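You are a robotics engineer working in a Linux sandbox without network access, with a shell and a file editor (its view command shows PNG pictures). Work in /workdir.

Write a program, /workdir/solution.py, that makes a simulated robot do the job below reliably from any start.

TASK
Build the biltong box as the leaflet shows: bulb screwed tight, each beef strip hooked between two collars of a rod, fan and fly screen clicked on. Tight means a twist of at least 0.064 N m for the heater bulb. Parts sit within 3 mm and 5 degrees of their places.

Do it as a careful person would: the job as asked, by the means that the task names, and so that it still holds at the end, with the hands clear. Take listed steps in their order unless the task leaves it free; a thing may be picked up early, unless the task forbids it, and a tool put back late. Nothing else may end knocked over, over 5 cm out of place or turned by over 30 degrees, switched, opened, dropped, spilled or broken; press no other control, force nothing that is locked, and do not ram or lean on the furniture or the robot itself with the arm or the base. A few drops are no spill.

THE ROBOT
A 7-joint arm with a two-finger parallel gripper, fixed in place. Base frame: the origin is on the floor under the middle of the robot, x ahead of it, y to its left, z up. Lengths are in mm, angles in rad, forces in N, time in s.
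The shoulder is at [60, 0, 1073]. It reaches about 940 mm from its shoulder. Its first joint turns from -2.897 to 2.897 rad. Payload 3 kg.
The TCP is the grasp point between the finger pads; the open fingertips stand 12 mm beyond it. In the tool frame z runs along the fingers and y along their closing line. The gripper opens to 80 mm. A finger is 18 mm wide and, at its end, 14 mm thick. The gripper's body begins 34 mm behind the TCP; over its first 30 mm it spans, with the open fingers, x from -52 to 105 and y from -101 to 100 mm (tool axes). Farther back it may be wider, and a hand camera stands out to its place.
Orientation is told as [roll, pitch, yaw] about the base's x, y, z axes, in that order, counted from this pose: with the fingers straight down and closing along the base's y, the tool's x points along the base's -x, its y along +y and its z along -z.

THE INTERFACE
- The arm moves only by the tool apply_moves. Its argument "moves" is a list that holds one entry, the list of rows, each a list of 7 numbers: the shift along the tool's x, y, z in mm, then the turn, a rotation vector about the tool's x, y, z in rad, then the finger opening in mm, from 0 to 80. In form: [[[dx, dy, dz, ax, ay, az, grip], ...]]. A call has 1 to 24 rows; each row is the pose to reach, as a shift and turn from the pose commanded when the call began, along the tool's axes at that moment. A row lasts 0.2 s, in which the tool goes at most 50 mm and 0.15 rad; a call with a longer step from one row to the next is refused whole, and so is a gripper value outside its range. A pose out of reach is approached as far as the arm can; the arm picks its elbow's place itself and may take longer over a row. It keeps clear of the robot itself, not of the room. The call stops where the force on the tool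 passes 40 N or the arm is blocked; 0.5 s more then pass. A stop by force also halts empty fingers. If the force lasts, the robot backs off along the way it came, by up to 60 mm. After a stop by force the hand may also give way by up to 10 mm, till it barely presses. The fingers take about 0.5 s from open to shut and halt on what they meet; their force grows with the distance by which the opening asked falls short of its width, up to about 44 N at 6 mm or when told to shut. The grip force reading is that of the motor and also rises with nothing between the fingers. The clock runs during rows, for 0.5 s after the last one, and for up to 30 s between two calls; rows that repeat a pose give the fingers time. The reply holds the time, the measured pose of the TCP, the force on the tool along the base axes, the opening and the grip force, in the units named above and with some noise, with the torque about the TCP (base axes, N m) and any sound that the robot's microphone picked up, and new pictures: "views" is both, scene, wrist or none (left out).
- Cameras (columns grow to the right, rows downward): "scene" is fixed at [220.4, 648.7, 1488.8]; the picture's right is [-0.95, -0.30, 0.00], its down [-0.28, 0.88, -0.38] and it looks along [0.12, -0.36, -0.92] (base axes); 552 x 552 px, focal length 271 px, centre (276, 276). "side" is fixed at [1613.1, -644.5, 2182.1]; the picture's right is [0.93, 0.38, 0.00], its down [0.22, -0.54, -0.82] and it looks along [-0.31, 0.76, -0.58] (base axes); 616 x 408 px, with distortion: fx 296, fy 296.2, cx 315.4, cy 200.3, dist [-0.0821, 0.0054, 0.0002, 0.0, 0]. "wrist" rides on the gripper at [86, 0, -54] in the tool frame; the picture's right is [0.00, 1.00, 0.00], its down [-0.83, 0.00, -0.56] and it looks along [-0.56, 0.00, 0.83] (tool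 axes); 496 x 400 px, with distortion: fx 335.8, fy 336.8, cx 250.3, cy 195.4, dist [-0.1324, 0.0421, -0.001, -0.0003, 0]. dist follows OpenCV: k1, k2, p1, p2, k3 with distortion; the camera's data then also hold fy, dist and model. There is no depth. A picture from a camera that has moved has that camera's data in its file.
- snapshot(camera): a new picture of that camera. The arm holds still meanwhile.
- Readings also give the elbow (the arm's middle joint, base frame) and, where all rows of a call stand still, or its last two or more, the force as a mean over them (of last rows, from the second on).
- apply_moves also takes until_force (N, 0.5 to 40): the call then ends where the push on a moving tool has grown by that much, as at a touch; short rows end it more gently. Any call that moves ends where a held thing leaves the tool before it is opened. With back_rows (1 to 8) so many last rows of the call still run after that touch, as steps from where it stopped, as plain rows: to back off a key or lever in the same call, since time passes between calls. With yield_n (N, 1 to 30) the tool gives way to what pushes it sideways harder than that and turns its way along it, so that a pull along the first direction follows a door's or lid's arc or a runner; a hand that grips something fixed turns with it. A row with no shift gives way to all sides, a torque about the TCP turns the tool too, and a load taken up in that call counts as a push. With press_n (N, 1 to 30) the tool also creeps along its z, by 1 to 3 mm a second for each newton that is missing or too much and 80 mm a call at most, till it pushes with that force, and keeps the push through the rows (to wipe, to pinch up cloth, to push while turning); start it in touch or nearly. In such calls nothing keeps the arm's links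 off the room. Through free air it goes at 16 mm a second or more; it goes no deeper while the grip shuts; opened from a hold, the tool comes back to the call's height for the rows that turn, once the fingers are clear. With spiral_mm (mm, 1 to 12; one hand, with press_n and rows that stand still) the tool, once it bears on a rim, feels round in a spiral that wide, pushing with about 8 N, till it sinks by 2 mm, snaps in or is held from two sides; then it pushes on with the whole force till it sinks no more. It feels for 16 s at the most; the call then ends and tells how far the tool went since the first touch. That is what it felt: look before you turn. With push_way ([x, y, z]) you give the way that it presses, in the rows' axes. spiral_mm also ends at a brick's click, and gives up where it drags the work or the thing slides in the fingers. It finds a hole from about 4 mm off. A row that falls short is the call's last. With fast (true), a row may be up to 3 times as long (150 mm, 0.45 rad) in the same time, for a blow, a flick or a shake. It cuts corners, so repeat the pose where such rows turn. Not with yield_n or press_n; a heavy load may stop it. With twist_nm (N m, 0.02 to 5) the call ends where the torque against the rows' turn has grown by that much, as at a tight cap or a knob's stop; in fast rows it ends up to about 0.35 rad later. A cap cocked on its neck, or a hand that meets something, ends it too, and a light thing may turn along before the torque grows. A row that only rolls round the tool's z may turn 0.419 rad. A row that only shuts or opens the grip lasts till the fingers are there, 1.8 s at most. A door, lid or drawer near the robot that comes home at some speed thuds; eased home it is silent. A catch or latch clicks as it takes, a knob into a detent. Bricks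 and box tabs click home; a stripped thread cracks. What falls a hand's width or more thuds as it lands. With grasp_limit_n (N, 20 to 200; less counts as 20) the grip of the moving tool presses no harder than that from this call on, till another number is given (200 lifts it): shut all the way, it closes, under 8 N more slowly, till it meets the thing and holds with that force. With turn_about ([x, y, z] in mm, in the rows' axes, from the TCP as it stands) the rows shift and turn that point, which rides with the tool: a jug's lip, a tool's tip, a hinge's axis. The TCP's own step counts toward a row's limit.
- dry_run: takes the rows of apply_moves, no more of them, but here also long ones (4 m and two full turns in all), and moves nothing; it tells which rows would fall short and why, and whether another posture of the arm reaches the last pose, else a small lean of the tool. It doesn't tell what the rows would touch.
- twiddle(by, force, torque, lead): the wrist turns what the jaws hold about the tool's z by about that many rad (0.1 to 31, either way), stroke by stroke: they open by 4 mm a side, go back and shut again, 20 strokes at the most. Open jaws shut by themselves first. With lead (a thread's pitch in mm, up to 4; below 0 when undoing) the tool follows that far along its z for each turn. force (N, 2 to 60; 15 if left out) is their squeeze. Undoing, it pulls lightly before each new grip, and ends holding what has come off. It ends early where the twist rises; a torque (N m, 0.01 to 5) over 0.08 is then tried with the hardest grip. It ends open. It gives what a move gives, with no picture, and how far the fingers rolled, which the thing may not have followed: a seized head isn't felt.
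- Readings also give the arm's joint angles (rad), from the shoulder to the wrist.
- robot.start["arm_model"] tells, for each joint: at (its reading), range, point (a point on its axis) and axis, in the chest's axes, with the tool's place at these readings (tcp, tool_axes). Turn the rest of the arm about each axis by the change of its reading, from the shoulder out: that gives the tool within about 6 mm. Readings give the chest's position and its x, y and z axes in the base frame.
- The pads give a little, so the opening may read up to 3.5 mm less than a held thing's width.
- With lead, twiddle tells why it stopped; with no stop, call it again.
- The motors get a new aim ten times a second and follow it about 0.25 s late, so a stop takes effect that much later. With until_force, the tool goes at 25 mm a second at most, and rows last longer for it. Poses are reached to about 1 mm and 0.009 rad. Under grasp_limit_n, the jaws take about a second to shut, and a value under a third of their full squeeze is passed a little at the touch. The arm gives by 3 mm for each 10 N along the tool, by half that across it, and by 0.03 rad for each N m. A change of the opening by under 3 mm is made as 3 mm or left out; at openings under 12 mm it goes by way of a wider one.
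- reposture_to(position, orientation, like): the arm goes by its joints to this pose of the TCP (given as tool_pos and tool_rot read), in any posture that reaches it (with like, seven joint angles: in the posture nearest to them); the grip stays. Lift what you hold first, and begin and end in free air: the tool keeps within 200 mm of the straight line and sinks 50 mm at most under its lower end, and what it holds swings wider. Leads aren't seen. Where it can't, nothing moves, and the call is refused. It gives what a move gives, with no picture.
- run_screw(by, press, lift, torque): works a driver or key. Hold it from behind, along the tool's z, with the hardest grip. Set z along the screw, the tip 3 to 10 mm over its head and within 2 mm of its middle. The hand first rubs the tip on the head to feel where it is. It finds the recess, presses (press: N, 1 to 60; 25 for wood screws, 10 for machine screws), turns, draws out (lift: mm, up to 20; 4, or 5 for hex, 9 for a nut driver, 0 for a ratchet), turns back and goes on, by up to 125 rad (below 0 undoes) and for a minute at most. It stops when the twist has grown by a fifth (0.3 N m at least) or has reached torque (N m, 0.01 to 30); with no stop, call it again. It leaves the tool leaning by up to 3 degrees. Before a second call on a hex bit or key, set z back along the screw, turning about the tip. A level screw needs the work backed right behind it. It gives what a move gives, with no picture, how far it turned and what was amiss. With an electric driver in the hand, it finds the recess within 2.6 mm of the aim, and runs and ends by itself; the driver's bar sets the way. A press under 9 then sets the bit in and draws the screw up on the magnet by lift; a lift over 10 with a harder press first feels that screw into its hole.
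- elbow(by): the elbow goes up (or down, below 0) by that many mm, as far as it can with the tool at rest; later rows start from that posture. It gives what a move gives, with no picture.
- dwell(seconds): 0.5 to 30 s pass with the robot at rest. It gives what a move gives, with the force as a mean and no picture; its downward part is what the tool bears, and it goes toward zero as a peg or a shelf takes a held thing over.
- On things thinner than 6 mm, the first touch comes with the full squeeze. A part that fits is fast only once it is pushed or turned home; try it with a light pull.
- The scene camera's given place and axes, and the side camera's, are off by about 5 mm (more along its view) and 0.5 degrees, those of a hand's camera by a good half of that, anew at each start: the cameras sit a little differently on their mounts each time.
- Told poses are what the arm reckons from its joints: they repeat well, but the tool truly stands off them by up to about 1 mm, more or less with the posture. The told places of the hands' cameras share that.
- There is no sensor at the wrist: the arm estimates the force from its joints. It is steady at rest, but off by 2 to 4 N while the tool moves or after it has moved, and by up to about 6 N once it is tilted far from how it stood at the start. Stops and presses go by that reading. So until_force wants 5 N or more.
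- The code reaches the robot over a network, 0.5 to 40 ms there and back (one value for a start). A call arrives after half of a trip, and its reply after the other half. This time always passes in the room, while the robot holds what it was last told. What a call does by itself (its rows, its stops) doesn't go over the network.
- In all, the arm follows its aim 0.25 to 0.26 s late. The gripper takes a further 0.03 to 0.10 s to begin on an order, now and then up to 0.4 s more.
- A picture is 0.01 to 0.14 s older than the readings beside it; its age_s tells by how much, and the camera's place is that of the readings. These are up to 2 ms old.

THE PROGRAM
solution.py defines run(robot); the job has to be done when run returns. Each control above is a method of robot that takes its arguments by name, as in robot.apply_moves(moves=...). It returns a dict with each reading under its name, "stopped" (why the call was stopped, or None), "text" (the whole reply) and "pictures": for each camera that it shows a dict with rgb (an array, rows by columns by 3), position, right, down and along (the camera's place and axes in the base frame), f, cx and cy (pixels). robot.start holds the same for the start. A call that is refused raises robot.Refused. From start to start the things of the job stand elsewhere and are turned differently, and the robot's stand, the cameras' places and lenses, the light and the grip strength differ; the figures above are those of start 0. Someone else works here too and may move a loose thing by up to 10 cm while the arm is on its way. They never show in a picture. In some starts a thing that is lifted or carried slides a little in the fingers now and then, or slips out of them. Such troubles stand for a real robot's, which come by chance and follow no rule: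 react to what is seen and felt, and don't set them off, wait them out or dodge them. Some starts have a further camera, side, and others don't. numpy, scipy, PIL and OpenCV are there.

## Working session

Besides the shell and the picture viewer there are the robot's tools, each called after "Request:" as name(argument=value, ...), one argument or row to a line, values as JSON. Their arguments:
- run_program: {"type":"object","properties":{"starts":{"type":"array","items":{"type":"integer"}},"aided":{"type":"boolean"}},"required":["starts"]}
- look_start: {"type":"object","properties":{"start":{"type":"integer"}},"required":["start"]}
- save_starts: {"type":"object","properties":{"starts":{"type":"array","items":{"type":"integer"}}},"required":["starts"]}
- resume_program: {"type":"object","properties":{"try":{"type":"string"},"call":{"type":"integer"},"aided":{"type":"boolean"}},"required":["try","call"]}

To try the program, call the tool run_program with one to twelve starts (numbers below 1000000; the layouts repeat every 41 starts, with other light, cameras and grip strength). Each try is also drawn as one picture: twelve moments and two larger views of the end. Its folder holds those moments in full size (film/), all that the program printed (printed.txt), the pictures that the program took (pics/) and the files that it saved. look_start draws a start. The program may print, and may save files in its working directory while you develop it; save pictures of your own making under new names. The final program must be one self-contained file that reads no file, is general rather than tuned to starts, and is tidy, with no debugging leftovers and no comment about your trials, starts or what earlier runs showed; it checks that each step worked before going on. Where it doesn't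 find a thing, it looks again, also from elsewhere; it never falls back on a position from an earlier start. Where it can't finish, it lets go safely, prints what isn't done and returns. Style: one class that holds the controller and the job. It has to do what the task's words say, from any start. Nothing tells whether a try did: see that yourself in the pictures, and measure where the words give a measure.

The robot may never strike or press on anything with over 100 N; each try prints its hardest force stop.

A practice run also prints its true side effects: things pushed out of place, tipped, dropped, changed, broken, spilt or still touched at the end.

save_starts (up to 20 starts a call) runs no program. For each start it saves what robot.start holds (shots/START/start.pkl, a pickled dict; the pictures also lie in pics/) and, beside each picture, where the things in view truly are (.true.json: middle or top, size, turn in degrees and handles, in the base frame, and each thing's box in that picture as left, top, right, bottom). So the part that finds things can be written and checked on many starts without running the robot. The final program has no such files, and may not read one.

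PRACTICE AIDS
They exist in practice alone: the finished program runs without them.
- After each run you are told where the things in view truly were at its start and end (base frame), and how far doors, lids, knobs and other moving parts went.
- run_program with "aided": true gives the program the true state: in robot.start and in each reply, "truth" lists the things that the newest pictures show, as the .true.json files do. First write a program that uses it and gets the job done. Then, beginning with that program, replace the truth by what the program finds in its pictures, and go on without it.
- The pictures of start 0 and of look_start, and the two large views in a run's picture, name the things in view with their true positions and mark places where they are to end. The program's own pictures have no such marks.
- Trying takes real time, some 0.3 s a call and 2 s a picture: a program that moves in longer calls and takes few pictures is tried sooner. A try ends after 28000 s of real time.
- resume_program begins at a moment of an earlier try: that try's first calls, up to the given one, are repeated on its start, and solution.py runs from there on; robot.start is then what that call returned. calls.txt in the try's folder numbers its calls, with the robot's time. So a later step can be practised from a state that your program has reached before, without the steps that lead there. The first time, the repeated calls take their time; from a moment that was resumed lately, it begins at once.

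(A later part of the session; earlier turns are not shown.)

```bash
cd /workdir && cat src/40_eye.py src/45_room.py
```

```text
    # ------------------------------------------------------------------ the camera

    def picture(self):
        """Takes a picture with the hand camera; the fingers and what they hold are masked out."""
        self.move(self.aim, self.aim)
        view = self.view_of(self.robot.snapshot(camera="wrist")["pictures"]["wrist"], self.reply["opening"])
        if self.load in WATCHED:
            self.measure_load(view)
        for low, high in self.bulk.get(self.load, []):
            self.blind(view, carry(view["tool"] @ self.held, skin(np.subtract(low, 1.5), np.add(high, 1.5), 25)))
        return view

    def measure_load(self, view):
        """Notes how the held thing has slid in the fingers, if the picture clearly shows that it has."""
        shape = dict(self.shapes[self.load], edges=self.shapes[self.load]["edges"] * (np.arange(12) != 10))

        def match(held, free, reach):
            where, share = self.fit(shape, view["tool"] @ held, [view], free, reach, pivot=inverse(held))
            held = inverse(view["tool"]) @ where
            return share - 0.015 * np.linalg.norm((held @ inverse(self.held))[:3, 3]), held

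        kept = match(self.held, (0.3, 0.5, 0.3, 0, 0.006, 0), 3)[0]
        share, held = max((match(self.held @ shift(z=-drop), (1.5, 0.5, 1.5, 0, 0.05, 0), 6) for drop in range(-2, 15, 2)),
                          key=lambda pair: pair[0])
        self.trace("held", self.load, kept, share, *(held @ inverse(self.held))[[2, 0], 3])
        if share > max(0.34, kept + 0.12):
            self.held = held

    def view_of(self, shot, opening):
        left, _, right = np.linalg.svd(np.array([shot["right"], shot["down"], shot["along"]]).T)
        view = dict(rgb=shot["rgb"].astype(np.float32), told=pose(shot["position"], left @ right),
                    focal=np.array([shot["f"], shot.get("fy", shot["f"])]),
                    centre=np.array([shot["cx"], shot["cy"]]), dist=np.array(shot.get("dist", np.zeros(5))))
        view["tool"] = view["told"] @ inverse(pose(CAMERA_AT, CAMERA_AXES.T))
        view["free"] = np.ones(view["rgb"].shape[:2], np.uint8)
        for side in (1, -1):
            corners = [(x, side * (opening / 2 + y), z) for x in (-13, 13)
                       for y, z in ((-3, 15), (17, 15), (-3, -16), (34, -16))]
            self.blind(view, carry(view["tool"], corners))
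        return view

    def blind(self, view, corners):
        """Marks what a convex body with these corners hides in a picture."""
        pixels = self.project(view, corners, np.zeros(6), everywhere=True)
        cv2.fillConvexPoly(view["free"], cv2.convexHull(np.clip(pixels, -3000, 3000).astype(np.int32)), 0)

    def eye(self, view, fix=None):
        fix = self.camera_fix if fix is None else fix
        return view["told"] @ pose(fix[:3], fix[3:] / 300)

    def project(self, view, points, fix=None, everywhere=False):
        """The pixels of these points; those far outside the picture come out as NaN."""
        local = carry(inverse(self.eye(view, fix)), points)
        flat = local[..., :2] / np.maximum(local[..., 2:], 1.0)
        square = np.sum(flat ** 2, axis=-1, keepdims=True)
        if not everywhere:
            flat = np.where(square < 1.4, flat, np.nan)
        k1, k2, p1, p2 = view["dist"][:4]
        square = np.minimum(square, 1.4)
        x, y = flat[..., :1], flat[..., 1:]
        skew = np.concatenate([2 * p1 * x * y + p2 * (square + 2 * x * x),
                               2 * p2 * x * y + p1 * (square + 2 * y * y)], axis=-1)
        return (flat * (1 + k1 * square + k2 * square ** 2) + skew) * view["focal"] + view["centre"]

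    def sample(self, image, pixels, mode=cv2.INTER_LINEAR):
        grid = np.nan_to_num(pixels, nan=-9.0).astype(np.float32)
        flat = grid if grid.ndim == 3 else grid.reshape(1, -1, 2)
        values = cv2.remap(image, flat, None, mode, borderMode=cv2.BORDER_CONSTANT, borderValue=0)
        return values.reshape(grid.shape[:-1] + image.shape[2:])

    def viewpoint(self, target, distance, heading, slope):
        """A reachable tool pose from which the camera looks at a point, down by about that slope."""
        level = np.array([np.cos(heading), np.sin(heading), 0.0])
        at = target - distance * (np.cos(slope) * level - np.sin(slope) * Z)
        radial = unit((target - self.shoulder) * [1, 1, 0])
        sense = -1.0 if np.linalg.norm(target[:2] - self.shoulder[:2]) > 480 else 1.0
        past = spin(X, -20 * DEG * (self.load == "plate"))
        for _ in range(40):
            along = unit(target - at)
            down = unit(np.cross(along, np.cross(Z, level)))
            tool = pose(at, np.c_[np.cross(down, along), down, along]) @ past @ inverse(pose(CAMERA_AT, CAMERA_AXES.T))
            if self.raised(tool)[2, 3] > tool[2, 3]:
                at = at + 10 * Z
            elif self.reaches(tool):
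                return tool
            else:
                at = at + 12 * sense * radial
        return None

    def look(self, target, distance, heading, slope=60 * DEG):
        """A list with one picture of a point, or an empty one if no such view can be reached."""
        tool = self.viewpoint(np.array(target, float), distance, heading, slope)
        if tool is None:
            return []
        self.travel(tool)
        return [self.picture()]

    # ------------------------------------------------------------------ matching models to pictures

    def visible_edges(self, shape, where, view):
        """The model's samples that a picture shows: places and outward steps in its frame, and signs."""
        edges = shape["edges"]
        eye = carry(inverse(where), self.eye(view)[:3, 3])
        points, out, faces, radius, signs = edges[:, :3], edges[:, 3:6], edges[:, 6:9], edges[:, 9:10], edges[:, 10]
        sight = unit(eye - points)
        aside = unit(np.cross(out, sight))
        along = np.where(radius != 0, out, np.cross(faces, out))
        out = np.where(radius != 0, aside * np.sign(radius), out)
        points = points + aside * radius
        seen = (radius[:, 0] != 0) | (np.sum(faces * sight, axis=1) > 0.08)
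        seen &= (edges[:, 11] == 0) | (np.sum(out * sight, axis=1) < 0.02)
        seen &= np.abs(np.sum(along * sight, axis=1)) < 0.97
        with np.errstate(divide="ignore", invalid="ignore"):
            for low, high in shape["solids"]:
                near, far = (low + 0.3 - points) / sight, (high - 0.3 - points) / sight
                enter, leave = np.minimum(near, far).max(axis=1), np.maximum(near, far).min(axis=1)
                seen &= ~((enter < leave) & (leave > 0))
        pixels = self.project(view, carry(where, points))
        size = np.array(view["free"].shape[::-1])
        seen &= np.all((pixels > 4) & (pixels < size - 5), axis=1)
        seen &= self.sample(view["free"], pixels, cv2.INTER_NEAREST) > 0
        return points[seen], out[seen], along[seen], signs[seen]

    def match_edges(self, shape, where, view, reach):
        """For each visible sample the nearest clear edge in the picture, within reach pixels."""
        points, out, along, signs = self.visible_edges(shape, where, view)
        if len(points) == 0:
            return None
        pixels, ahead, beyond = (self.project(view, carry(where, points + d)) for d in (0, 0.1 * along, 0.1 * out))
        tangent = unit(ahead - pixels)
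        normal = tangent[:, ::-1] * [1, -1]
        normal *= np.sign(np.sum(normal * (beyond - pixels), axis=1, keepdims=True))
        offsets = np.arange(-np.ceil(reach) - 1.5, np.ceil(reach) + 1.6, 0.5)
        line = pixels[:, None] + offsets[:, None] * normal[:, None]
        profile = sum(self.sample(view["rgb"], line + s * tangent[:, None], cv2.INTER_CUBIC) for s in (-1, 0, 1)) / 3
        level = (profile[:, :-3] + profile[:, 3:]).mean(axis=2) / 2
        drop = (profile[:, :-3] + profile[:, 1:-2] - profile[:, 2:-1] - profile[:, 3:]) / 2
        offsets = offsets[:-3] + 0.75
        strength = np.where(signs[:, None] == 0, np.sqrt(np.mean(drop ** 2, axis=2)),
                            signs[:, None] * (drop @ shape["colour"]))
        before, peak, after = strength[:, :-2], strength[:, 1:-1], strength[:, 2:]
        contrast = peak / (level[:, 1:-1] + 40)
        worth = np.where((peak >= before) & (peak > after) & (contrast > 0.045), np.sqrt(np.abs(contrast)), 0)
        worth = worth * np.exp(-0.5 * (offsets[1:-1] / reach) ** 2)
        rows, best = np.arange(len(points)), worth.argmax(axis=1)
        before, peak, after = before[rows, best], peak[rows, best], after[rows, best]
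        offset = offsets[1:-1][best] + 0.25 * (before - after) / np.minimum(before - 2 * peak + after, -1e-6)
        weight = np.where(worth[rows, best] > 0, np.minimum(contrast[rows, best] / 0.2, 1.0), 0.0)
        offset = np.where(weight > 0, offset, 0.0)
        scale = view["focal"][0] / np.linalg.norm(carry(where, points) - view["told"][:3, 3], axis=1)
        return dict(view=view, points=points, normal=normal, weight=weight, slack=np.maximum(0.9, 0.7 * scale),
                    goal=np.sum(pixels * normal, axis=1) + offset)

    def fit(self, shape, where, views, free=(30, 30, 0.5, 0, 0, 0.5), reach=6.0, calibrate=False, pivot=np.eye(4)):
        """Moves a model onto its edges in the pictures.

        free tells how far it may be expected to shift along and turn about the axes of the pivot,
        a frame of its own.
        Returns its pose and the share of its visible edges that were found.
        """
        spread = np.r_[free, np.array([2.0, 2.0, 3.0, 2.0, 2.0, 2.0]) * calibrate]
        active = np.flatnonzero(spread)
        state = np.zeros(12)

        def posed(s):
            return where @ pivot @ pose(s[:3], s[3:6]) @ inverse(pivot)

        def misses(s, matches):
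            p, fix = posed(s), self.camera_fix + s[6:]
            return np.nan_to_num(np.concatenate([
                np.sum(self.project(m["view"], carry(p, m["points"]), fix) * m["normal"], axis=1) - m["goal"]
                for m in matches]), nan=99.0)

        for width in np.r_[np.geomspace(reach, 1.5, 5), 1.5]:
            matches = [m for m in (self.match_edges(shape, posed(state), view, width) for view in views) if m]
            if not matches:
                return where, 0.0
            trust = np.concatenate([m["weight"] for m in matches])
            for _ in range(2):
                miss = misses(state, matches)
                slope = np.array([(misses(state + 1e-3 * spread * np.eye(12)[i], matches) - miss) / 1e-3
                                  for i in active]).T
                weight = trust / (1 + (miss / (0.35 * width)) ** 2) ** 2
                prior = np.r_[state[:6], self.camera_fix][active] / spread[active]
                state[active] -= spread[active] * np.linalg.solve(
                    slope.T * weight @ slope + np.eye(len(active)), slope.T @ (weight * miss) + prior)
                self.camera_fix = self.camera_fix + state[6:]
                state[6:] = 0
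        found = (np.abs(misses(state, matches)) < np.concatenate([m["slack"] for m in matches])) & (trust > 0)
        return posed(state), found.sum() / max(len(found), min(120, 0.2 * len(shape["edges"])))

    def candidates(self, shape, views, centre, radius, cell):
        """The poses round a point, and at its height, at which the model's key edges match best."""
        edges = shape["key"]
        border = int(np.abs(np.hypot(edges[:, 0], edges[:, 1])).max() / cell) + 2
        size = 2 * int(radius / cell) + 1
        axis = (np.arange(size + 2 * border) - size // 2 - border) * cell
        floor = np.stack(np.meshgrid(axis + centre[0], axis + centre[1], [centre[2]]), axis=-1)[:, :, 0]
        layers = []
        for height in np.unique(edges[:, 2]):
            field, cover = np.zeros(floor.shape[:2] + (2,), np.float32), np.zeros(floor.shape[:2], np.float32)
            for view in views:
                pixels = self.project(view, floor + height * Z)
                seen = cv2.erode(self.sample(view["free"], pixels, cv2.INTER_NEAREST), np.ones((5, 5), np.uint8))
                flat = cv2.GaussianBlur(self.sample(view["rgb"] @ shape["colour"], pixels), (0, 0), 0.6)
                rise = np.dstack([cv2.Sobel(flat, cv2.CV_32F, 1, 0), cv2.Sobel(flat, cv2.CV_32F, 0, 1)])
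                field += rise * (seen / (np.linalg.norm(rise, axis=2) + 60))[..., None]
                cover += seen
            field = cv2.GaussianBlur(field / (cover + 0.3)[..., None], (0, 0), 0.7)
            layer = edges[edges[:, 2] == height]
            layers.append((field[..., 0].copy(), field[..., 1].copy(), layer[::len(edges) // 150 + 1]))
        best, best_yaw = np.full((size, size), -np.inf, np.float32), np.zeros((size, size))
        for angle in np.arange(0, shape["period"] + 1e-6, 1.5 / border):
            turn, score = pose(turn=Z * angle), np.zeros((size, size), np.float32)
            for rise_x, rise_y, layer in layers:
                cells = np.round(carry(turn, layer[:, :3])[:, :2] / cell).astype(int) + border
                for (i, j), (u, v, _) in zip(cells, -layer[:, 10:11] * carry(turn, layer[:, 3:6])):
                    score = cv2.scaleAdd(rise_x[j:j + size, i:i + size], u, score)
                    score = cv2.scaleAdd(rise_y[j:j + size, i:i + size], v, score)
            best_yaw[score > best] = angle
            best = np.maximum(best, score)
        found = []
        for _ in range(8):
            j, i = np.unravel_index(best.argmax(), best.shape)
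            found.append(pose(floor[j + border, i + border], Z * best_yaw[j, i]))
            cv2.circle(best, (int(i), int(j)), 5, -1e9, -1)
        return found


    # ------------------------------------------------------------------ keeping clear

    def gap(self, points, without=()):
        """How near these points come to the things on the table, up to 30 mm."""
        least, points = 30.0, points[points[:, 2] < self.table + self.ceiling + 10]
        for name in self.place.keys() - set(without):
            boxes, local = np.array(self.bulk[name]), (points - self.place[name][:3, 3]) @ self.place[name][:3, :3]
            for axis in range(3):
                low, high = boxes[:, 0, axis].min() - 30, boxes[:, 1, axis].max() + 30
                local = local[(local[:, axis] > low) & (local[:, axis] < high)]
            if len(local):
                beyond = np.maximum(boxes[:, :1] - local, local - boxes[:, 1:])
                gaps = np.linalg.norm(np.maximum(beyond, 0), axis=2) + np.minimum(beyond.max(axis=2), 0)
                least = min(least, gaps.min())
        return least

    def clearance(self, tool, opening, without=()):
        """How far the hand and the wrist stay from other things at a pose."""
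        fingers = [(x, side * (opening / 2 + y), z) for x in (-9.5, 9.5) for side in (1, -1)
                   for y, z in ((0, 12), (14, 12), (15, 0), (16, -10), (20, -17), (24, -24), (28, -30))]
        body = carry(tool, HAND)
        room = min(self.gap(body), body[:, 2].min() - self.table, self.gap(carry(tool, fingers), without))
        if room < 0 or carry(tool, -WRIST_BACK * Z)[2] - 160 * np.hypot(*tool[:2, 2]) > self.table + 310:
            return room
        joints = self.joints_for(tool)
        if joints is None:
            return -np.inf
        points, axes, _ = self.links(joints)
        housing = carry(pose(points[5], np.c_[axes[4], np.cross(axes[5], axes[4]), axes[5]]), HOUSING)
        outer = housing[::3][(housing[::3] - points[5]) @ axes[5] > 40]
        wrist = np.vstack([housing, *(outer - back * axes[4] for back in (40, 80, 120))])
        return min(room, self.gap(wrist) - 5, wrist[:, 2].min() - self.table - 10)

    def strain(self, tool, opening, without=(), rise=0.0):
        """How cramped and twisted the arm is at a pose; inf where it won't do or can't rise from there."""
        stretches = self.stretch([tool + shift(z=height) - np.eye(4) for height in (0, rise, 50, 100, 150, 200)])
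        if stretches[:2].max() > STRETCH or stretches.min() < FOLDED:
            return np.inf
        twist = self.twist(tool)[0]
        room = self.clearance(tool, opening, without) if -2.25 < twist < 3.82 else 0.0
        if room <= 1:
            return np.inf
        return max(0.0, 20 - room) ** 2 / 12 + 1.5 * abs(twist) + 12 * (not -1.9 < twist < 3.4) + self.trespass(tool)

    def cheapest(self, options, strain):
        """Of the (cost, pose) options the one with the least sum of cost and strain, and that sum."""
        least, best = np.inf, None
        for cost, option in sorted(options, key=lambda pair: pair[0]):
            if cost < least and cost + (extra := strain(option)) < least:
                least, best = cost + extra, option
        return least, best

    def best_grasp(self, name, where, grasps, opening, without=()):
        return self.cheapest(grasps, lambda g: self.strain(where @ g, opening, (name, HOLDERS.get(name), *without), 33))

    def best_seat(self, name, seats, grasp, opening):
        frame = self.place["frame"]
        return self.cheapest([(0.0, seat) for seat in seats],
                             lambda seat: self.strain(frame @ seat @ grasp, opening, (), ENTRIES.get(name, 0)))

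    def seated(self, name, seats, opening):
        """A thing's grasps with the strain at its seat added to their costs; held off its middle, it could tip there."""
        return [(cost + 0.02 * grasp[0, 3] ** 2 + self.best_seat(name, seats, grasp, opening)[0], grasp)
                for cost, grasp in GRASPS[name]]

    def choose(self, name, where, grasps, opening, without=()):
        cost, grasp = self.best_grasp(name, where, grasps, opening, without)
        if grasp is None:
            raise Trouble(f"there is no room to take hold of the {name}")
        self.trace("chose", name, cost, grasp)
        return grasp

    def footprint(self, name, *poses):
        """Points on the foot of a thing at these poses."""
        foot = np.vstack([skin(low, np.minimum(high, [np.inf, np.inf, 30])) for low, high in self.bulk[name]])
        return np.vstack([carry(where, foot) for where in poses])

    def span(self, name, where):
        """How near to the robot and how far from it the foot of a thing is at a pose."""
        corners = carry(where, skin(*self.bulk[name][0], 40))
        distances = np.linalg.norm(corners[:, :2] - self.shoulder[:2], axis=1)
        return distances.min(), distances.max()

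    def beyond_things(self, point, *more):
        """How far a point lies outside the ring through the middles of the things and these further points."""
        corners = [where[:2, 3] for where in self.place.values()] + [other[:2] for other in more]
        return -cv2.pointPolygonTest(cv2.convexHull(np.float32(corners)), tuple(map(float, point[:2])), True)

    def trespass(self, tool):
        """How far the wrist comes to where the arm was held up, or low beyond the parts, where tall things may stand."""
        wrist = carry(tool, -WRIST_BACK * Z)
        if any(np.linalg.norm(wrist - point) < 70 for point in self.barred):
            return 40.0
        if wrist[2] > self.table + 350:
            return 0.0
        left = unit(np.cross(Z, wrist - self.shoulder))
        return max(0.0, *(self.beyond_things(wrist + aside * left, self.shoulder) - 135 for aside in (130, -60)))

    def disturbed(self, name):
        """Whether a thing was last seen away from where the arm left it."""
        return name in self.left and apart(self.place[name], self.left[name]) > 20

    def plan_shove(self, name, trouble, through=(), turns=range(-24, 25, 4)):
        """The least trouble that a thing gives near where it was found, and its pose for that; None if it may stay.

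        What someone has moved is taken back to its former place only if it is of no use near the new one.
        """
        start, foot, without = self.place[name], self.footprint(name, np.eye(4)), (name, "rod", *through)
        homes = self.homes.setdefault(name, [start])
        if self.disturbed(name):
            homes.insert(0, start)
        self.left[name] = start
        margin = min(4.0, self.gap(carry(start, foot), without)) - 0.1
        limit = max(690.0, *(self.span(name, home)[1] + 15 for home in homes))

        def cost(goal):
            self.place[name] = goal
            way = (carry(between(start, goal, share), foot) for share in (1.0, 0.6, 0.3))
            if goal is not start and (self.span(name, goal)[1] > limit
                                      or any(self.gap(points, without) < margin for points in way)):
                return np.inf
            return trouble(goal)

        options, steps = [(0.0, start)], np.linspace(-42, 42, 9 if name in ("frame", "rack") else 5)
        for home, x, y, turn in itertools.product(homes, [0.0] if name == "cradle" else steps, steps, turns):
            goal = home @ pose((x, y, 0), Z * turn * DEG)
            if np.hypot(x, y) <= 42:
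                effort = 12 + 0.3 * apart(goal, start) + 0.4 * abs(yaw_of(inverse(start) @ goal)) / DEG
                options.append((effort + 100 * (apart(goal, homes[0]) > 45 > apart(start, homes[0])), goal))
        least, best = self.cheapest(options, cost)
        self.place[name] = start
        self.trace("shove", name, least, None if best is None else inverse(start) @ best)
        return least, None if best is start else best

    def drag(self, name, goal):
        """Slides a holder to a pose by the part of it that is in the fingers."""
        handle = inverse(self.place[name]) @ self.aim
        try:
            self.move(*(where @ handle for where in self.line(self.place[name], goal, 4.0, 0.02)), until_force=25)
        finally:
            self.st("shoved")
            self.place[name] = self.left[name] = self.aim @ inverse(handle)

    def shove(self, name, goal, part, where):
        """Slides a thing over the table to a pose, by a part that is where."""
        start, opening = self.place[name], JAWS[part][0]
        self.place[name] = goal
        grasps = [(cost + self.strain(goal @ inverse(start) @ where @ grasp, opening, (name,)), grasp)
                  for cost, grasp in GRASPS[part]]
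        self.place[name] = start
        handle = where @ self.choose(part, where, grasps, opening, (name,))
        self.grip = opening
        self.travel(self.hover(handle, 135 if part == "plate" else 33))
        if self.feel(handle, 12):
            self.jaws(0, grasp_limit_n=200)
            self.drag(name, goal)
            self.jaws(opening)
        self.go(self.within_reach(self.aim @ shift(z=-45)), step=15)
```

```bash
cd /workdir && cat src/50_find.py
```

```text
    # ------------------------------------------------------------------ finding things

    def polar(self, azimuth, radius, height=0.0):
        return np.r_[self.shoulder[:2] + radius * np.array([np.cos(azimuth), np.sin(azimuth)]), self.table + height]

    def on_table(self, where):
        """The pose, set level on the table."""
        return pose([*where[:2, 3], self.table], Z * yaw_of(where))

    def distance(self, where):
        return np.linalg.norm(where[:2, 3] - self.shoulder[:2])

    def refit(self, name, where, views, free=None, reach=8.0):
        """A thing's pose near where it was thought to be, and the share of its edges that were seen."""
        shape = self.shapes[name]
        free = free or (30, 30, 0, 0, 0, 0.5 * (shape["period"] > 0))
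        guesses = [where] + [where @ pose(side * PITCHES[name]) for side in (1, -1) if name in PITCHES]
        if reach > 4:
            guesses.append(self.fit(shape, self.fit(shape, where, views, free, 24)[0], views, free, 14)[0])
        found, share = max((self.fit(shape, guess, views, free, reach) for guess in guesses), key=lambda pair: pair[1])
        if reach > 4 or share > ENOUGH[name] - 0.2: self.trace(name, share, found)
        return found, share

    def spot(self, name, views, centre, radius, heights=(0,), free=None):
        """All poses round a point at which the pictures show a thing of this kind, the best first."""
        fits = [self.refit(name, guess, views, free, 8 if free else 4) for height in heights
                for guess in self.candidates(self.shapes[name], views, np.r_[centre[:2], self.table + height], radius,
                                             5 if name == "frame" and radius > 200 else 2.5)]
        found = []
        for where, share in sorted(fits, key=lambda pair: -pair[1]):
            socket = name == "bulb" and apart(where, self.place["frame"]) < 10 and where[2, 3] < self.table + 10
            if share >= ENOUGH[name] and not socket and all(apart(where, other) > 20 for other in found):
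                found.append(where)
        return found

    def find_frame(self):
        """Sweeps the table for the frame and calibrates the camera on it. Gives the far and the close pictures."""
        first, views = self.azimuth(self.tool[:3, 3]), []
        for turn, radius in ((0, 600), (30, 600), (-30, 600), (60, 600), (-60, 600), (0, 760), (0, 430), (-95, 600)):
            azimuth = np.clip(first + turn * DEG, -85 * DEG, 85 * DEG)
            views += self.look(self.polar(azimuth, radius), 660, azimuth, 68 * DEG)
            found = self.spot("frame", views[-2:], self.polar(azimuth, radius), 480, free=(30, 30, 10, 0.02, 0.02, 0.5))
            if found:
                break
        else:
            raise Trouble("the frame was not found")
        where, close = self.on_table(found[0]), []
        middle = carry(where, 112 * Z)
        for heading, distance, slope in ((0, 400, 50), (0, 360, 80), (85, 360, 72), (170, 380, 75), (-80, 360, 72),
                                         (-40, 380, 55)):
            close += self.look(middle, distance, self.azimuth(middle) + heading * DEG, slope * DEG)
        for reach in (24, 12, 5):
            where, share = self.fit(self.shapes["frame"], where, close, (30, 30, 0.3, 0, 0, 0.5), reach, calibrate=True)
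        self.trace("calibrated", share, self.camera_fix, where)
        if share < 0.75:
            self.camera_fix = np.zeros(6)
            raise Trouble("the camera could not be calibrated on the frame")
        self.place["frame"] = where
        return views, close

    def redness(self, where, views):
        """How clearly the pictures show the red switch where a frame with this pose would have it."""
        patch = carry(where, [(x, -83, z) for x in (64, 67, 70, 73, 76) for z in (9, 12, 15)])
        best = 0.0
        for view in views:
            if carry(inverse(where), view["told"][:3, 3])[1] < -100:
                red, green, _ = np.median(self.sample(view["rgb"], self.project(view, patch)), axis=0)
                best = max(best, (red - green) / (red + green + 30))
        return best

    def face_front(self, views):
        """Turns the frame's pose so that its -y side is the one with the switch."""
        both = either_way(self.place["frame"])
        for side in sorted(both, key=lambda p: self.redness(p, views)):
            reds = [self.redness(p, views) for p in both]
            if max(reds) > 0.55 and 0.1 < min(reds) < max(reds) - 0.2:
                break
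            views = views + self.look(carry(side, (70, -83, 10)), 330, yaw_of(side) + 90 * DEG, 60 * DEG)
        reds = [self.redness(p, views) for p in both]
        self.trace("red", np.array(reds))
        if max(reds) < max(0.4, min(reds) + 0.1):
            raise Trouble("the front of the frame was not found")
        self.place["frame"] = both[int(np.argmax(reds))]

    def overview(self, shift_by=0.0):
        """Pictures of the table round the frame."""
        frame, views = self.place["frame"], []
        for turn, farther in ((-32, -20), (-18, -110), (0, -130), (30, -40), (20, 120)):
            azimuth = min(self.azimuth(frame[:3, 3]) + (turn + shift_by) * DEG, 88 * DEG)
            views += self.look(self.polar(azimuth, self.distance(frame) + farther, 40), 470, azimuth, 66 * DEG)
        return views

    def note(self, name, found):
        """Keeps the place of a thing, and that of its holder."""
        where = found[0]
        if name in self.place and self.shapes[name]["period"] == np.pi:
            where = max(either_way(where), key=lambda p: p[:3, 0] @ self.place[name][:3, 0])
        elif name == "stand":
            where = max(either_way(where), key=lambda p: self.distance(p @ shift(x=1)))
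        if name == "bulb":
            self.place.setdefault("holder", where)
        if name == "rod" and (len(found) > len(self.spare_rods) or "cradle" not in self.place):
            cradle = self.place["cradle"] = pose(np.mean(found, axis=0)[:3, 3], where[:3, :3])
            where, *others = sorted(found, key=lambda rod: -apart(rod, self.place["frame"]))
            self.spare_rods = [inverse(cradle) @ rod for rod in others]
        self.place[name] = where

    def survey(self):
        """Finds the frame and all the parts."""
        far, close = self.find_frame()
        self.face_front(far + close)
        self.left["frame"], self.homes["frame"] = self.place["frame"], [self.place["frame"]]
        views = far + self.overview()
        names = ("bulb", "plate", "rack", "rod", "stand", "lid", "fan", "screen")
        for name in names:
            found = self.spot(name, views, self.place["frame"][:3, 3], 480)
            if found:
                self.note(name, found)
        for name in names:
            if name not in self.place:
                self.search(name)

    def search(self, name):
        """Looks for a thing round its last place, where it may also lie on something, then all over the table."""
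        last, views = self.place.get(name), []
        flat = [0.0] + [6.7 - ROD_HEIGHT] * (name == "rod")
        for turns in [(-25, 30), (80, -75)] * (last is not None):
            middle, raised = carry(last, np.mean(self.bulk[name], axis=(0, 1))), last[2, 3] - self.table
            for turn in turns:
                views += self.look(middle, 400, self.azimuth(middle) + turn * DEG, 70 * DEG)
            found = self.spot(name, views, middle, 170, flat + [raised] * bool(raised > 5))
            if not found and name in WATCHED:
                found = self.spot(name, views, middle, 170, (0, 12, 26, 50, 78), (30, 30, 12, 0.15, 0.15, 0.3))
            if found:
                return self.note(name, found)
        for turn in (0, 14, -14):
            found = self.spot(name, self.overview(turn), self.place["frame"][:3, 3], 520, flat)
            if found:
                return self.note(name, found)
        raise Trouble(f"the {name} was not found")

    def meat_in(self, view, hanging):
        """Where a picture is as red as beef, apart from the frame's switch and the strips that hang at these poses."""
        view = dict(view, free=view["free"].copy())
        self.blind(view, carry(self.place["frame"], skin((56, -86, 0), (84, -78, 22), 500)))
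        for where in hanging:
            self.blind(view, carry(where, skin((-17, -12, 24), (17, 12, 108), 500)))
        return is_beef(view["rgb"]) * view["free"]

    def red_lumps(self, views, middle, hanging):
        """The middle and the axis of each red lump round a point, and the views that show it; the best seen first."""
        grid = np.stack(np.meshgrid(*(np.arange(-240, 241, 4) + at for at in middle[:2]),
                                    np.arange(4, 260, 4) + self.table), axis=-1)
        votes = [self.sample(self.meat_in(view, hanging), self.project(view, grid.reshape(len(grid), -1, 3)),
                             cv2.INTER_NEAREST).reshape(grid.shape[:3]) for view in views]
        lumps = []
        for least in range(len(views), 1, -1):
            labels = ndimage.label(sum(votes) >= least)[0]
            sizes = np.bincount(labels[labels > 0], minlength=1)
            for label in np.argsort(-sizes)[:min(6, np.sum(sizes > 70))]:
                cloud = grid[labels == label]
                centre = cloud.mean(axis=0)
                clear = [view for view, vote in zip(views, votes) if vote[labels == label].mean() > 0.7]
                if len(clear) > 1 and self.beyond_things(centre) < 120:
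                    lumps.append((centre, np.linalg.svd(cloud - centre, full_matrices=False)[2][0], clear))
        return lumps

    def colour_match(self, poses, views):
        """For each pose of a strip, how much of its meat is seen red and how much of its tab white."""
        heights = np.array([34, 45, 58, 72, 86, 130, 136, 141, 146])
        points = np.array([carry(where, np.outer(heights, Z)) for where in poses])
        colours = np.array([self.sample(view["rgb"], self.project(view, points)) for view in views])
        red, tab = is_beef(colours[:, :, :5]), colours[:, :, 5:]
        white = tab.min(axis=3) > 0.52 * tab.max(axis=3) + 5
        return red.mean(axis=(0, 2)) * white.mean(axis=(0, 2)) * (points[..., 2].min(axis=1) > self.table - 2)

    def fit_strip(self, centre, axis, views):
        """The pose of the strip whose meat is this lump, and the share of its edges seen; 0 if the colours are wrong."""
        def best(guesses, reach):
            fits = [self.fit(self.shapes["strip"], guess, views, (5, 5, 6, 0.1, 0.1, 0.3), reach, pivot=shift(z=80))
                    for guess in guesses]
            right = self.colour_match([where for where, _ in fits], views) > 0.3
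            return max(((where, share * ok) for (where, share), ok in zip(fits, right)), key=lambda pair: pair[1])

        side, tilts = unit(np.cross(axis, (0.01, 0.02, 1))), np.linspace(-0.24, 0.24, 9)
        lines = np.array([pose(centre, np.c_[side, np.cross(up, side), up]) @ pose(turn=(a, b, 0)) @ shift(z=-middle)
                          for up in (axis, -axis) for a in tilts for b in tilts for middle in range(50, 83, 4)])
        matches = self.colour_match(lines, views)
        top = lines[matches.argmax()]
        good = lines[(matches >= 0.9 * matches.max()) & (lines[:, :3, 2] @ top[:3, 2] > 0)]
        tabs = good[:, :3, 3] + 141 * good[:, :3, 2]
        where = good[np.linalg.norm(tabs - tabs.mean(axis=0), axis=1).argmin()]
        where, share = best([where @ spin(Z, roll * DEG) for roll in range(0, 360, 30)], 8)
        for _ in range(2):
            where, share = best([where @ pose(along * Z, Z * roll * DEG)
                                 for along in (0, 6, -6) for roll in (0, 25, -25, 180)], 8)
        return where, share

    def look_round(self, point, distance, turns):
        return [view for turn in turns for view in self.look(point, distance, self.azimuth(point) + turn * DEG, 63 * DEG)]

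    def open_sides(self, point):
        """Up to five turns from the arm's plane at which nothing stands between the camera and a point."""
        def sight(turn):
            return carry(pose(point, Z * (self.azimuth(point) + turn * DEG)), np.outer(range(30, 300, 6), (-0.45, 0, 0.89)))

        turns = sorted(range(-100, 201, 20), key=lambda turn: -min(5.0, self.gap(sight(turn))))
        clear = sorted(turn for k, turn in enumerate(turns) if k < 5 or self.gap(sight(turn)) >= 5)
        return [clear[k] for k in np.linspace(0, len(clear) - 1, 5).round().astype(int)]

    def find_strip(self, index):
        """The pose of a strip that has fallen, in whatever way it lies."""
        frame, stand = self.place["frame"], self.place["stand"]
        hanging = [frame @ seat for seat in STRIP_SEATS[:index]] + [stand @ peg for peg in self.pegs[index + 1:]]
        middles = [self.fallen, carry(stand, 40 * Z), carry(frame, 100 * Z), carry(self.place["lid"], 40 * Z)]
        best, found, tried = ENOUGH["strip"], None, []
        for middle in middles[self.fallen is None:]:
            for rough, *_ in self.red_lumps(self.look_round(middle, 450, (-80, -25, 30, 100, 170)), middle, hanging)[:5]:
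                if any(np.linalg.norm(rough - other) < 70 for other in tried):
                    continue
                tried.append(rough)
                for centre, axis, views in self.red_lumps(self.look_round(rough, 300, self.open_sides(rough)), rough, hanging)[:3]:
                    where, share = self.fit_strip(centre, axis, views)
                    self.trace("strip", len(views), np.array([share]), carry(where, 88 * Z), where[:3, :3].T.ravel())
                    if share > best and all(apart(where, other) > 12 or where[2, 2] < 0.99 for other in hanging):
                        best, found = share, where
                    if best > 0.55:
                        return found
        if found is None:
            raise Trouble("the strip was not found")
        return found

    def confirm(self, name):
        """Takes a picture to check a thing's place. False if it had to be corrected by much."""
        where = self.place[name]
        seen, share = self.refit(name, where, [self.picture()])
        if share < ENOUGH[name]:
            self.search(name)
            return False
        self.place[name] = seen
        return apart(seen, where) < 6

    def locate(self, name, heading, back=60.0, height=330.0):
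        """Looks down on a thing with the hand upright, and gives its pose."""
        for attempt in range(4):
            self.travel(self.raised(hand(carry(self.place[name], (height + 25 * attempt) * Z), heading) @ shift(x=back)))
            if self.confirm(name):
                return self.place[name]
        raise Trouble(f"the {name} could not be located")
```

```bash
cd /workdir && cat src/60_hand.py src/65_fallen.py
```

```text
    # ------------------------------------------------------------------ taking and letting go

    def hover(self, tool, height):
        return self.within_reach(shift(z=height) @ tool)

    def heading(self, tool):
        return self.azimuth(tool[:3, 3]) + self.twist(tool)[0]

    def holding_at(self, where):
        """The tool pose that puts the load at a pose."""
        return where @ inverse(self.held)

    def height_over(self, where):
        return (inverse(where) @ self.tool @ self.held)[2, 3]

    def tips_over_table(self, tool, opening):
        return carry(tool, skin((-9, -opening / 2 - 14, 0), (9, opening / 2 + 14, 12), 500))[:, 2].min() - self.table

    def grasp(self, name, where, grasp):
        """Comes down on a thing and shuts the fingers. False, with the fingers open, if they missed it."""
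        opening, least, most = JAWS[name]
        target = where @ grasp
        self.jaws(opening)
        if not self.feel(shift(z=max(0.0, 1.5 - self.tips_over_table(target, opening))) @ target):
            self.trace("missed", name, self.reply["stopped"])
            return False
        if not least - 4 < self.jaws(0, grasp_limit_n=SQUEEZES.get(name, 200)) < most + 1.5:
            self.trace("missed", name, self.reply["opening"])
            self.jaws(opening)
            return False
        miss = inverse(target) @ self.tool
        self.load, self.held = name, inverse(grasp @ pose(miss[:3, 3] * [1, 0, 1], rotvec(miss) * Y))
        if self.shapes[name]["period"] == 0:
            self.held = self.held @ spin(Z, yaw_of(inverse(self.held) @ pose(turn=FINGERS_DOWN)))
        self.origin = self.aim @ self.held
        self.place.pop(name, None)
        self.st("took", name)
        return True

    def take(self, name, grasps):
        """Takes hold of a thing on the table."""
        for attempt in range(6):
            if name not in self.place or self.best_grasp(name, self.place[name], grasps, JAWS[name][0])[1] is None:
                self.search(name)
            grasp = self.choose(name, self.place[name], grasps, JAWS[name][0])
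            self.grip = 80.0
            self.travel(self.hover(self.place[name] @ grasp, 130 + 10 * attempt))
            if self.confirm(name):
                if self.grasp(name, self.place[name], grasp):
                    return
                grasps = [(cost + 6 * (other is grasp), other) for cost, other in grasps]
                self.go(self.hover(self.aim, 130), step=25)
        raise Trouble(f"the {name} could not be picked up")

    def lift(self):
        self.go(self.hover(self.aim, 40), step=12)

    def bring(self, seats, opening, **view):
        """Carries the load over the frame, looks at both, and gives the seat that suits."""
        grasp = inverse(self.held)
        seat = self.best_seat(self.load, seats, grasp, opening)[1]
        if seat is not None:
            frame = self.locate("frame", self.heading(self.place["frame"] @ seat @ grasp), **view)
            if not self.disturbed("frame") or self.best_seat(self.load, [seat], grasp, opening)[0] < REGRASP:
                self.goal = frame @ seat
                return self.goal
        raise Trouble(f"there is no room to put the {self.load} in")

    def come_over(self, where):
        """Carries the load to a pose from above, the last of the way by feel."""
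        tool = self.holding_at(where)
        self.travel(self.hover(tool, np.clip(self.raised(tool)[2, 3] - tool[2, 3], 0, 25)))
        if self.load in WATCHED:
            self.picture()
        self.feel(self.holding_at(where))

    def stir(self, where, half, sway, along, depth=1.5):
        """Stirs the load, which meets a rim at this pose and is twice half long, so that it drops in."""
        path = []
        for k in range(41):
            one, other, lengthwise = sway * np.sin(2 * np.pi * k / np.array([8.0, 5.7, 13.3]))
            path.append(where @ pose((along * lengthwise, (one + other) / 2, 1 - (1 + depth) * k / 40),
                                     Z * (one - other) / half / 2))
        self.move(*map(self.holding_at, path + [where @ shift(z=-depth)]))

    def lower_into(self, seat, slack, half):
        """Lowers the load till it rests within slack of its seat, stirring it in where it meets a rim."""
        for attempt in range(4):
            if self.feel(self.holding_at(seat @ shift(z=-8)), 7, 3):
                break
            height = self.height_over(seat)
            self.st("seat", attempt, height)
            if height < slack:
                return
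            if attempt < 3:
                self.stir(seat @ shift(z=height), half, 2.0 + attempt, 1.6 + 0.7 * attempt)
        raise Trouble(f"the {self.load} did not go into its seat")

    def slide_down(self, seat, depth):
        """Feeds the held panel into grooves of this depth and lets it down to their bottom."""
        mouth = seat @ shift(z=depth)
        self.feel(self.holding_at(mouth @ shift(z=6)))
        for attempt in range(6):
            if self.feel(self.holding_at(mouth @ shift(z=-14)), 6, 2):
                break
            height = self.height_over(mouth)
            self.st("mouth", attempt, height)
            self.stir(mouth @ shift(z=height), self.bulk[self.load][0][1][0], 2.2 + 0.4 * attempt, 0.7 + 0.5 * attempt)
        else:
            raise Trouble(f"the {self.load} panel did not enter its grooves")
        for _ in range(3):
            if self.feel(self.holding_at(seat @ shift(z=12)), 12):
                break
            self.st("down", self.height_over(seat))
        touched = not self.feel(self.holding_at(seat @ shift(z=-8)), 8, 2)
        self.st("bottom", self.height_over(seat))
        if not touched or self.height_over(seat) > 32:
            raise Trouble(f"the {self.load} panel did not come to the bottom of its grooves")

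    def way_out_of_rack(self):
        """The poses that lift the held panel out of the rack, leaning it toward the robot where the reach needs that."""
        path, lean = [], 0.0
        for rise in (33, *range(50, 251, 20)):
            for _ in range(40):
                tool = self.holding_at(self.origin @ spin(X, lean, 212 * Z) @ shift(z=rise))
                if self.stretch(tool) <= STRETCH or rise <= 33:
                    break
                lean += DEG
            path.append(tool)
        return path

    def hook_on(self, seat):
        """Hangs the held strip over a rod or the stand's bar."""
        for way in UNHOOK[::-1]:
            if not self.feel(self.holding_at(seat @ way), 7, 10 if way is UNHOOK[-1] else 4):
                self.st("hook on", way)
        touched = not self.feel(self.holding_at(seat @ shift(z=-7)), 6, 2)
        self.st("hung", self.height_over(seat))
        if not touched or self.height_over(seat) > 3.5:
            self.unhook(seat)
            raise Trouble("the hook did not catch")

    def unhook(self, where):
        for way in UNHOOK:
            if not self.feel(self.holding_at(where @ way), 8, 4):
                self.st("unhook", way)

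    def unload(self):
        """Notes that the load has left the fingers, and where it is likely to lie. Gives its name."""
        name, last, self.load = self.load, self.tool @ self.held, None
        middle = np.mean(self.bulk[name][0], axis=0)
        if self.goal is not None and apart(self.goal, last) < 30:
            self.place[name] = self.goal
        elif apart(self.origin, last) < 30:
            self.place[name] = pose(carry(self.origin, middle), Z * yaw_of(self.origin)) @ pose(-middle)
        else:
            self.place[name] = self.on_table(last)
        return name

    def release(self, opening):
        """Lets go and draws the fingers out."""
        self.unload()
        self.jaws(opening)
        self.go(self.within_reach(self.aim @ shift(z=-45)), step=15)

    def set_down(self, where):
        """Lets the load down at a pose till it rests there, and lets go."""
        self.come_over(shift(z=30) @ where)
        self.feel(self.holding_at(shift(z=-8) @ where), 7, 3)
        self.release(min(JAWS[self.load][0], self.reply["opening"] + 14))

    def put_back(self):
        """Returns the load to where it was taken from."""
        self.feel(self.raised(self.aim), 20)
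        name, self.goal = self.load, None
        if name == "hook":
            self.come_over(self.origin @ UNHOOK[-1])
            self.hook_on(self.origin)
        elif HOLDERS.get(name) == "rack":
            way = self.way_out_of_rack()[:1:-1]
            self.travel(way[0])
            self.go(*way)
            self.slide_down(self.origin, 30)
        else:
            return self.set_down(self.origin)
        self.release(min(JAWS[name][0], self.reply["opening"] + 14))

    def clear_hand(self):
        """Puts down what the hand holds, at worst on whatever is below it, and rises."""
        if self.load:
            with contextlib.suppress(Trouble, self.robot.Refused):
                self.put_back()
        if self.load:
            with contextlib.suppress(Trouble, self.robot.Refused):
                self.feel(shift(z=self.table - self.aim[2, 3]) @ self.aim, 7)
                self.release(JAWS[self.load][0])
        self.feel(self.raised(self.aim), 20)

    def sits(self, name):
        """Whether the thing that has just left the hand is seen at its goal."""
        if self.goal is None or self.place.get(name) is not self.goal:
            return False
        self.grip = 80.0
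        self.go(self.hover(self.aim, 60))
        views, middle = [self.picture()], carry(self.goal, np.mean(self.bulk[name][0], axis=0))
        for turn in (None, 0.0, 1.0):
            if turn is not None:
                views = self.look(middle, 300, self.azimuth(middle) + turn, 72 * DEG)
            found, share = self.fit(self.shapes[name], self.goal, views, (2, 2, 2, 0.02, 0.02, 0.03), 6)
            self.trace("sits", name, share, inverse(self.goal) @ found)
            if share > SEATED[name] and np.linalg.norm(carry(found @ inverse(self.goal), middle) - middle) < 4.5:
                del self.place[name]
                return True
        return False

    def built_in(self, name, low, high):
        """Notes that a box in or on a thing is now filled."""
        self.shapes[name] = dict(self.shapes[name], solids=np.vstack([self.shapes[name]["solids"], [(low, high)]]))
        self.bulk[name] = self.bulk[name] + [(low, high)]

    # ------------------------------------------------------------------ picking up a fallen strip

    def leaning_strain(self, tool, opening, without=(), steepest=-0.5):
        """The strain of a pose in which the hand may lean far; it has to keep off the table and the joints' stops."""
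        if tool[2, 2] > steepest or self.tips_over_table(tool, opening) < -5:
            return np.inf
        strain = self.strain(tool, opening, without, 33)
        joints = self.joints_for(tool) if strain < np.inf else None
        if joints is None:
            return np.inf
        slack = np.abs(self.joint_range - joints[:, None])[4:].min()
        return strain + 30 * (1 + tool[2, 2]) + 300 * max(0.0, 0.35 - slack)

    def strip_grasp(self, where, grasps, opening, then=lambda grasp: 0.0):
        """The cost of the best of these grasps on a strip at this pose, with that of what follows, and that grasp."""
        self.place["strip"] = where
        costs = [cost + self.leaning_strain(where @ grasp, opening, ("strip",)) if cost < np.inf else cost
                 for cost, grasp in grasps]
        del self.place["strip"]
        return self.cheapest(zip(costs, (grasp for _, grasp in grasps)), then)

    def pick_strip(self, name, where, grasp):
        """Takes a fallen strip and frees it from what it hangs on or leans on."""
        self.grip = JAWS[name][0]
        tool = where @ grasp
        back = self.within_reach(shift(z=25) @ tool @ shift(z=-30))
        self.travel(back)
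        self.feel(tool @ shift(z=-12), 8)
        if not self.grasp(name, where, grasp):
            raise Trouble("the fallen strip could not be picked up")
        crook = carry(inverse(self.place["stand"]) @ where, 125 * Z)
        if np.hypot(crook[1], crook[2] - 125) < 6 or where[2, 2] > 0.96 and where[2, 3] > self.table + 50:
            self.unhook(self.origin)
        else:
            self.feel(back)

    def draw_strip_out(self, where, trouble):
        """Draws a lying strip out into the open with the fingertips on its meat. False if there is no room for that."""
        points = carry(where, skin((-8, -4, 28), (8, 4, 148)))
        margin = min(self.gap(points), 2.0) - 1.5
        touches = [(cost, pose(carry(where, height * Z)) @ touch)
                   for height in (45, 66, 87) for cost, touch in round_grasps(17, 40)]
        touches = [(cost + self.leaning_strain(touch, 0), touch) for cost, touch in touches]
        touches = sorted((pair for pair in touches if pair[0] < np.inf), key=lambda pair: pair[0])[:25]
        options = []
        for angle, length in itertools.product(np.arange(16) * np.pi / 8, (40, 70) * bool(touches)):
            way = length * np.array([np.cos(angle), np.sin(angle), 0])
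            if all(self.gap(points + share * way) > margin for share in (0.2, 0.5, 0.8)):
                cost = trouble(pose(way) @ where) + 2 * self.crowding(pose(way) @ where)
                options += [(cost + extra, (touch, pose(way) @ touch)) for extra, touch in touches]
        stroke = self.cheapest(options, lambda ends: self.strain(ends[1], 0) + self.strain(between(*ends, 0.5), 0))[1]
        if stroke is None:
            return False
        start, end = stroke
        self.trace("draw", start, end)
        self.grip = 0.0
        self.travel(self.hover(start, 40))
        self.feel(shift(z=6) @ start, 5)
        self.feel(shift(z=-12) @ start, 5, 2)
        self.move(end @ inverse(start) @ self.aim, step=4, press_n=6, push_way=(-self.aim[2, :3]).tolist())
        self.st("drawn")
        self.resync()
        return True

    def crowding(self, where):
        """How much nearer than is handy a strip's meat is to the frame, to the stand and to what lies beyond the parts."""
        meat = carry(where, 66 * Z)
        room = [np.linalg.norm(np.maximum(np.abs(carry(inverse(self.place[name]), meat)[:2]) - half, 0))
                for name, half in (("frame", (110, 80)), ("stand", (122, 12)))]
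        return max(0.0, 110 - room[0]) + 0.5 * max(0.0, 60 - room[1]) + max(0.0, self.beyond_things(meat) - 10)

    def rests_on_lid(self):
        """Poses in which a strip lies flat on the lid with its tab over the edge."""
        rims = [shift(110, y) for y in (55, -55)] + [pose((x, 80, 0), Z * np.pi / 2) for x in (-80, -55, 55, 80)]
        return [side @ rim @ pose(28 * Z, Y * np.pi / 2) @ pose(-118 * Z, Z * np.pi / 2)
                for side in either_way(self.place["lid"]) for rim in rims]

    def best_rest(self, rests, grasp):
        """The cost of laying a strip that is held like this at one of the (cost, pose) rests, and the pose for that."""
        roll = min((spin(Z, k * np.pi / 2) for k in range(4)), key=lambda roll: (rests[0][1] @ roll @ grasp)[2, 2])
        return self.cheapest([(cost, rest @ roll) for cost, rest in rests],
                             lambda rest: self.leaning_strain(rest @ grasp, 36, ("lid",)))

    def best_peg(self, peg, grasp):
        return self.cheapest([(0.0, way) for way in either_way(self.place["stand"] @ peg)],
                             lambda way: self.leaning_strain(way @ grasp, 16, ("stand",), -0.4))

    def rehang_strip(self, index):
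        """Finds a strip that has fallen and hangs it back on the stand. True if it hangs in its seat after all."""
        peg = shift(x=max(37 * index - 110, -84))
        for name in self.place.keys() & {"hook", "strip"}:
            self.fallen = np.r_[self.place.pop(name)[:2, 3], self.table + 40]
        tab_grasps = [(cost + self.best_peg(peg, grasp)[0], grasp) for cost, grasp in TAB_GRASPS]
        by_tab = partial(self.strip_grasp, grasps=tab_grasps, opening=JAWS["hook"][0])
        costs = [by_tab(rest)[0] for rest in self.rests_on_lid()]
        by_meat = partial(self.strip_grasp, opening=JAWS["strip"][0], grasps=GRASPS["strip"],
                          then=lambda grasp: self.best_rest(list(zip(costs, self.rests_on_lid())), grasp)[0])
        for _ in range(6):
            self.grip = 80.0
            where = self.find_strip(index)
            self.fallen = carry(where, 88 * Z)
            astray = np.linalg.norm(self.fallen - carry(self.place["frame"] @ STRIP_SEATS[index], 88 * Z))
            if astray < 5 and where[2, 2] > 0.98:
                return True
            if (grasp := by_tab(where)[1]) is not None:
                self.trace("by tab", by_tab(where)[0], grasp)
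                self.pick_strip("hook", where, grasp)
                self.pegs[index], self.origin = peg, self.best_peg(peg, grasp)[1]
                self.put_back()
                self.set_frame_right()
                return False
            if (grasp := by_meat(where)[1]) is not None:
                self.pick_strip("strip", where, grasp)
                self.locate("lid", self.azimuth(self.place["lid"][:3, 3]), 0.0, 260.0)
                least, rest = self.best_rest(list(zip(costs, self.rests_on_lid())), grasp)
                if rest is None:
                    raise Trouble("there is no room to lay the strip down")
                self.trace("lay", least, carry(rest, 88 * Z), rest[:3, 2])
                self.set_down(rest)
                self.fallen = carry(rest, 88 * Z)
                del self.place["strip"]
            elif where[2, 2] > 0.45 or not self.draw_strip_out(where, lambda spot: min(by_meat(spot)[0], 200.0)):
                if not self.slide_frame(lambda frame: 4 * self.crowding(where)):
                    break
        raise Trouble("the fallen strip is out of reach")
```

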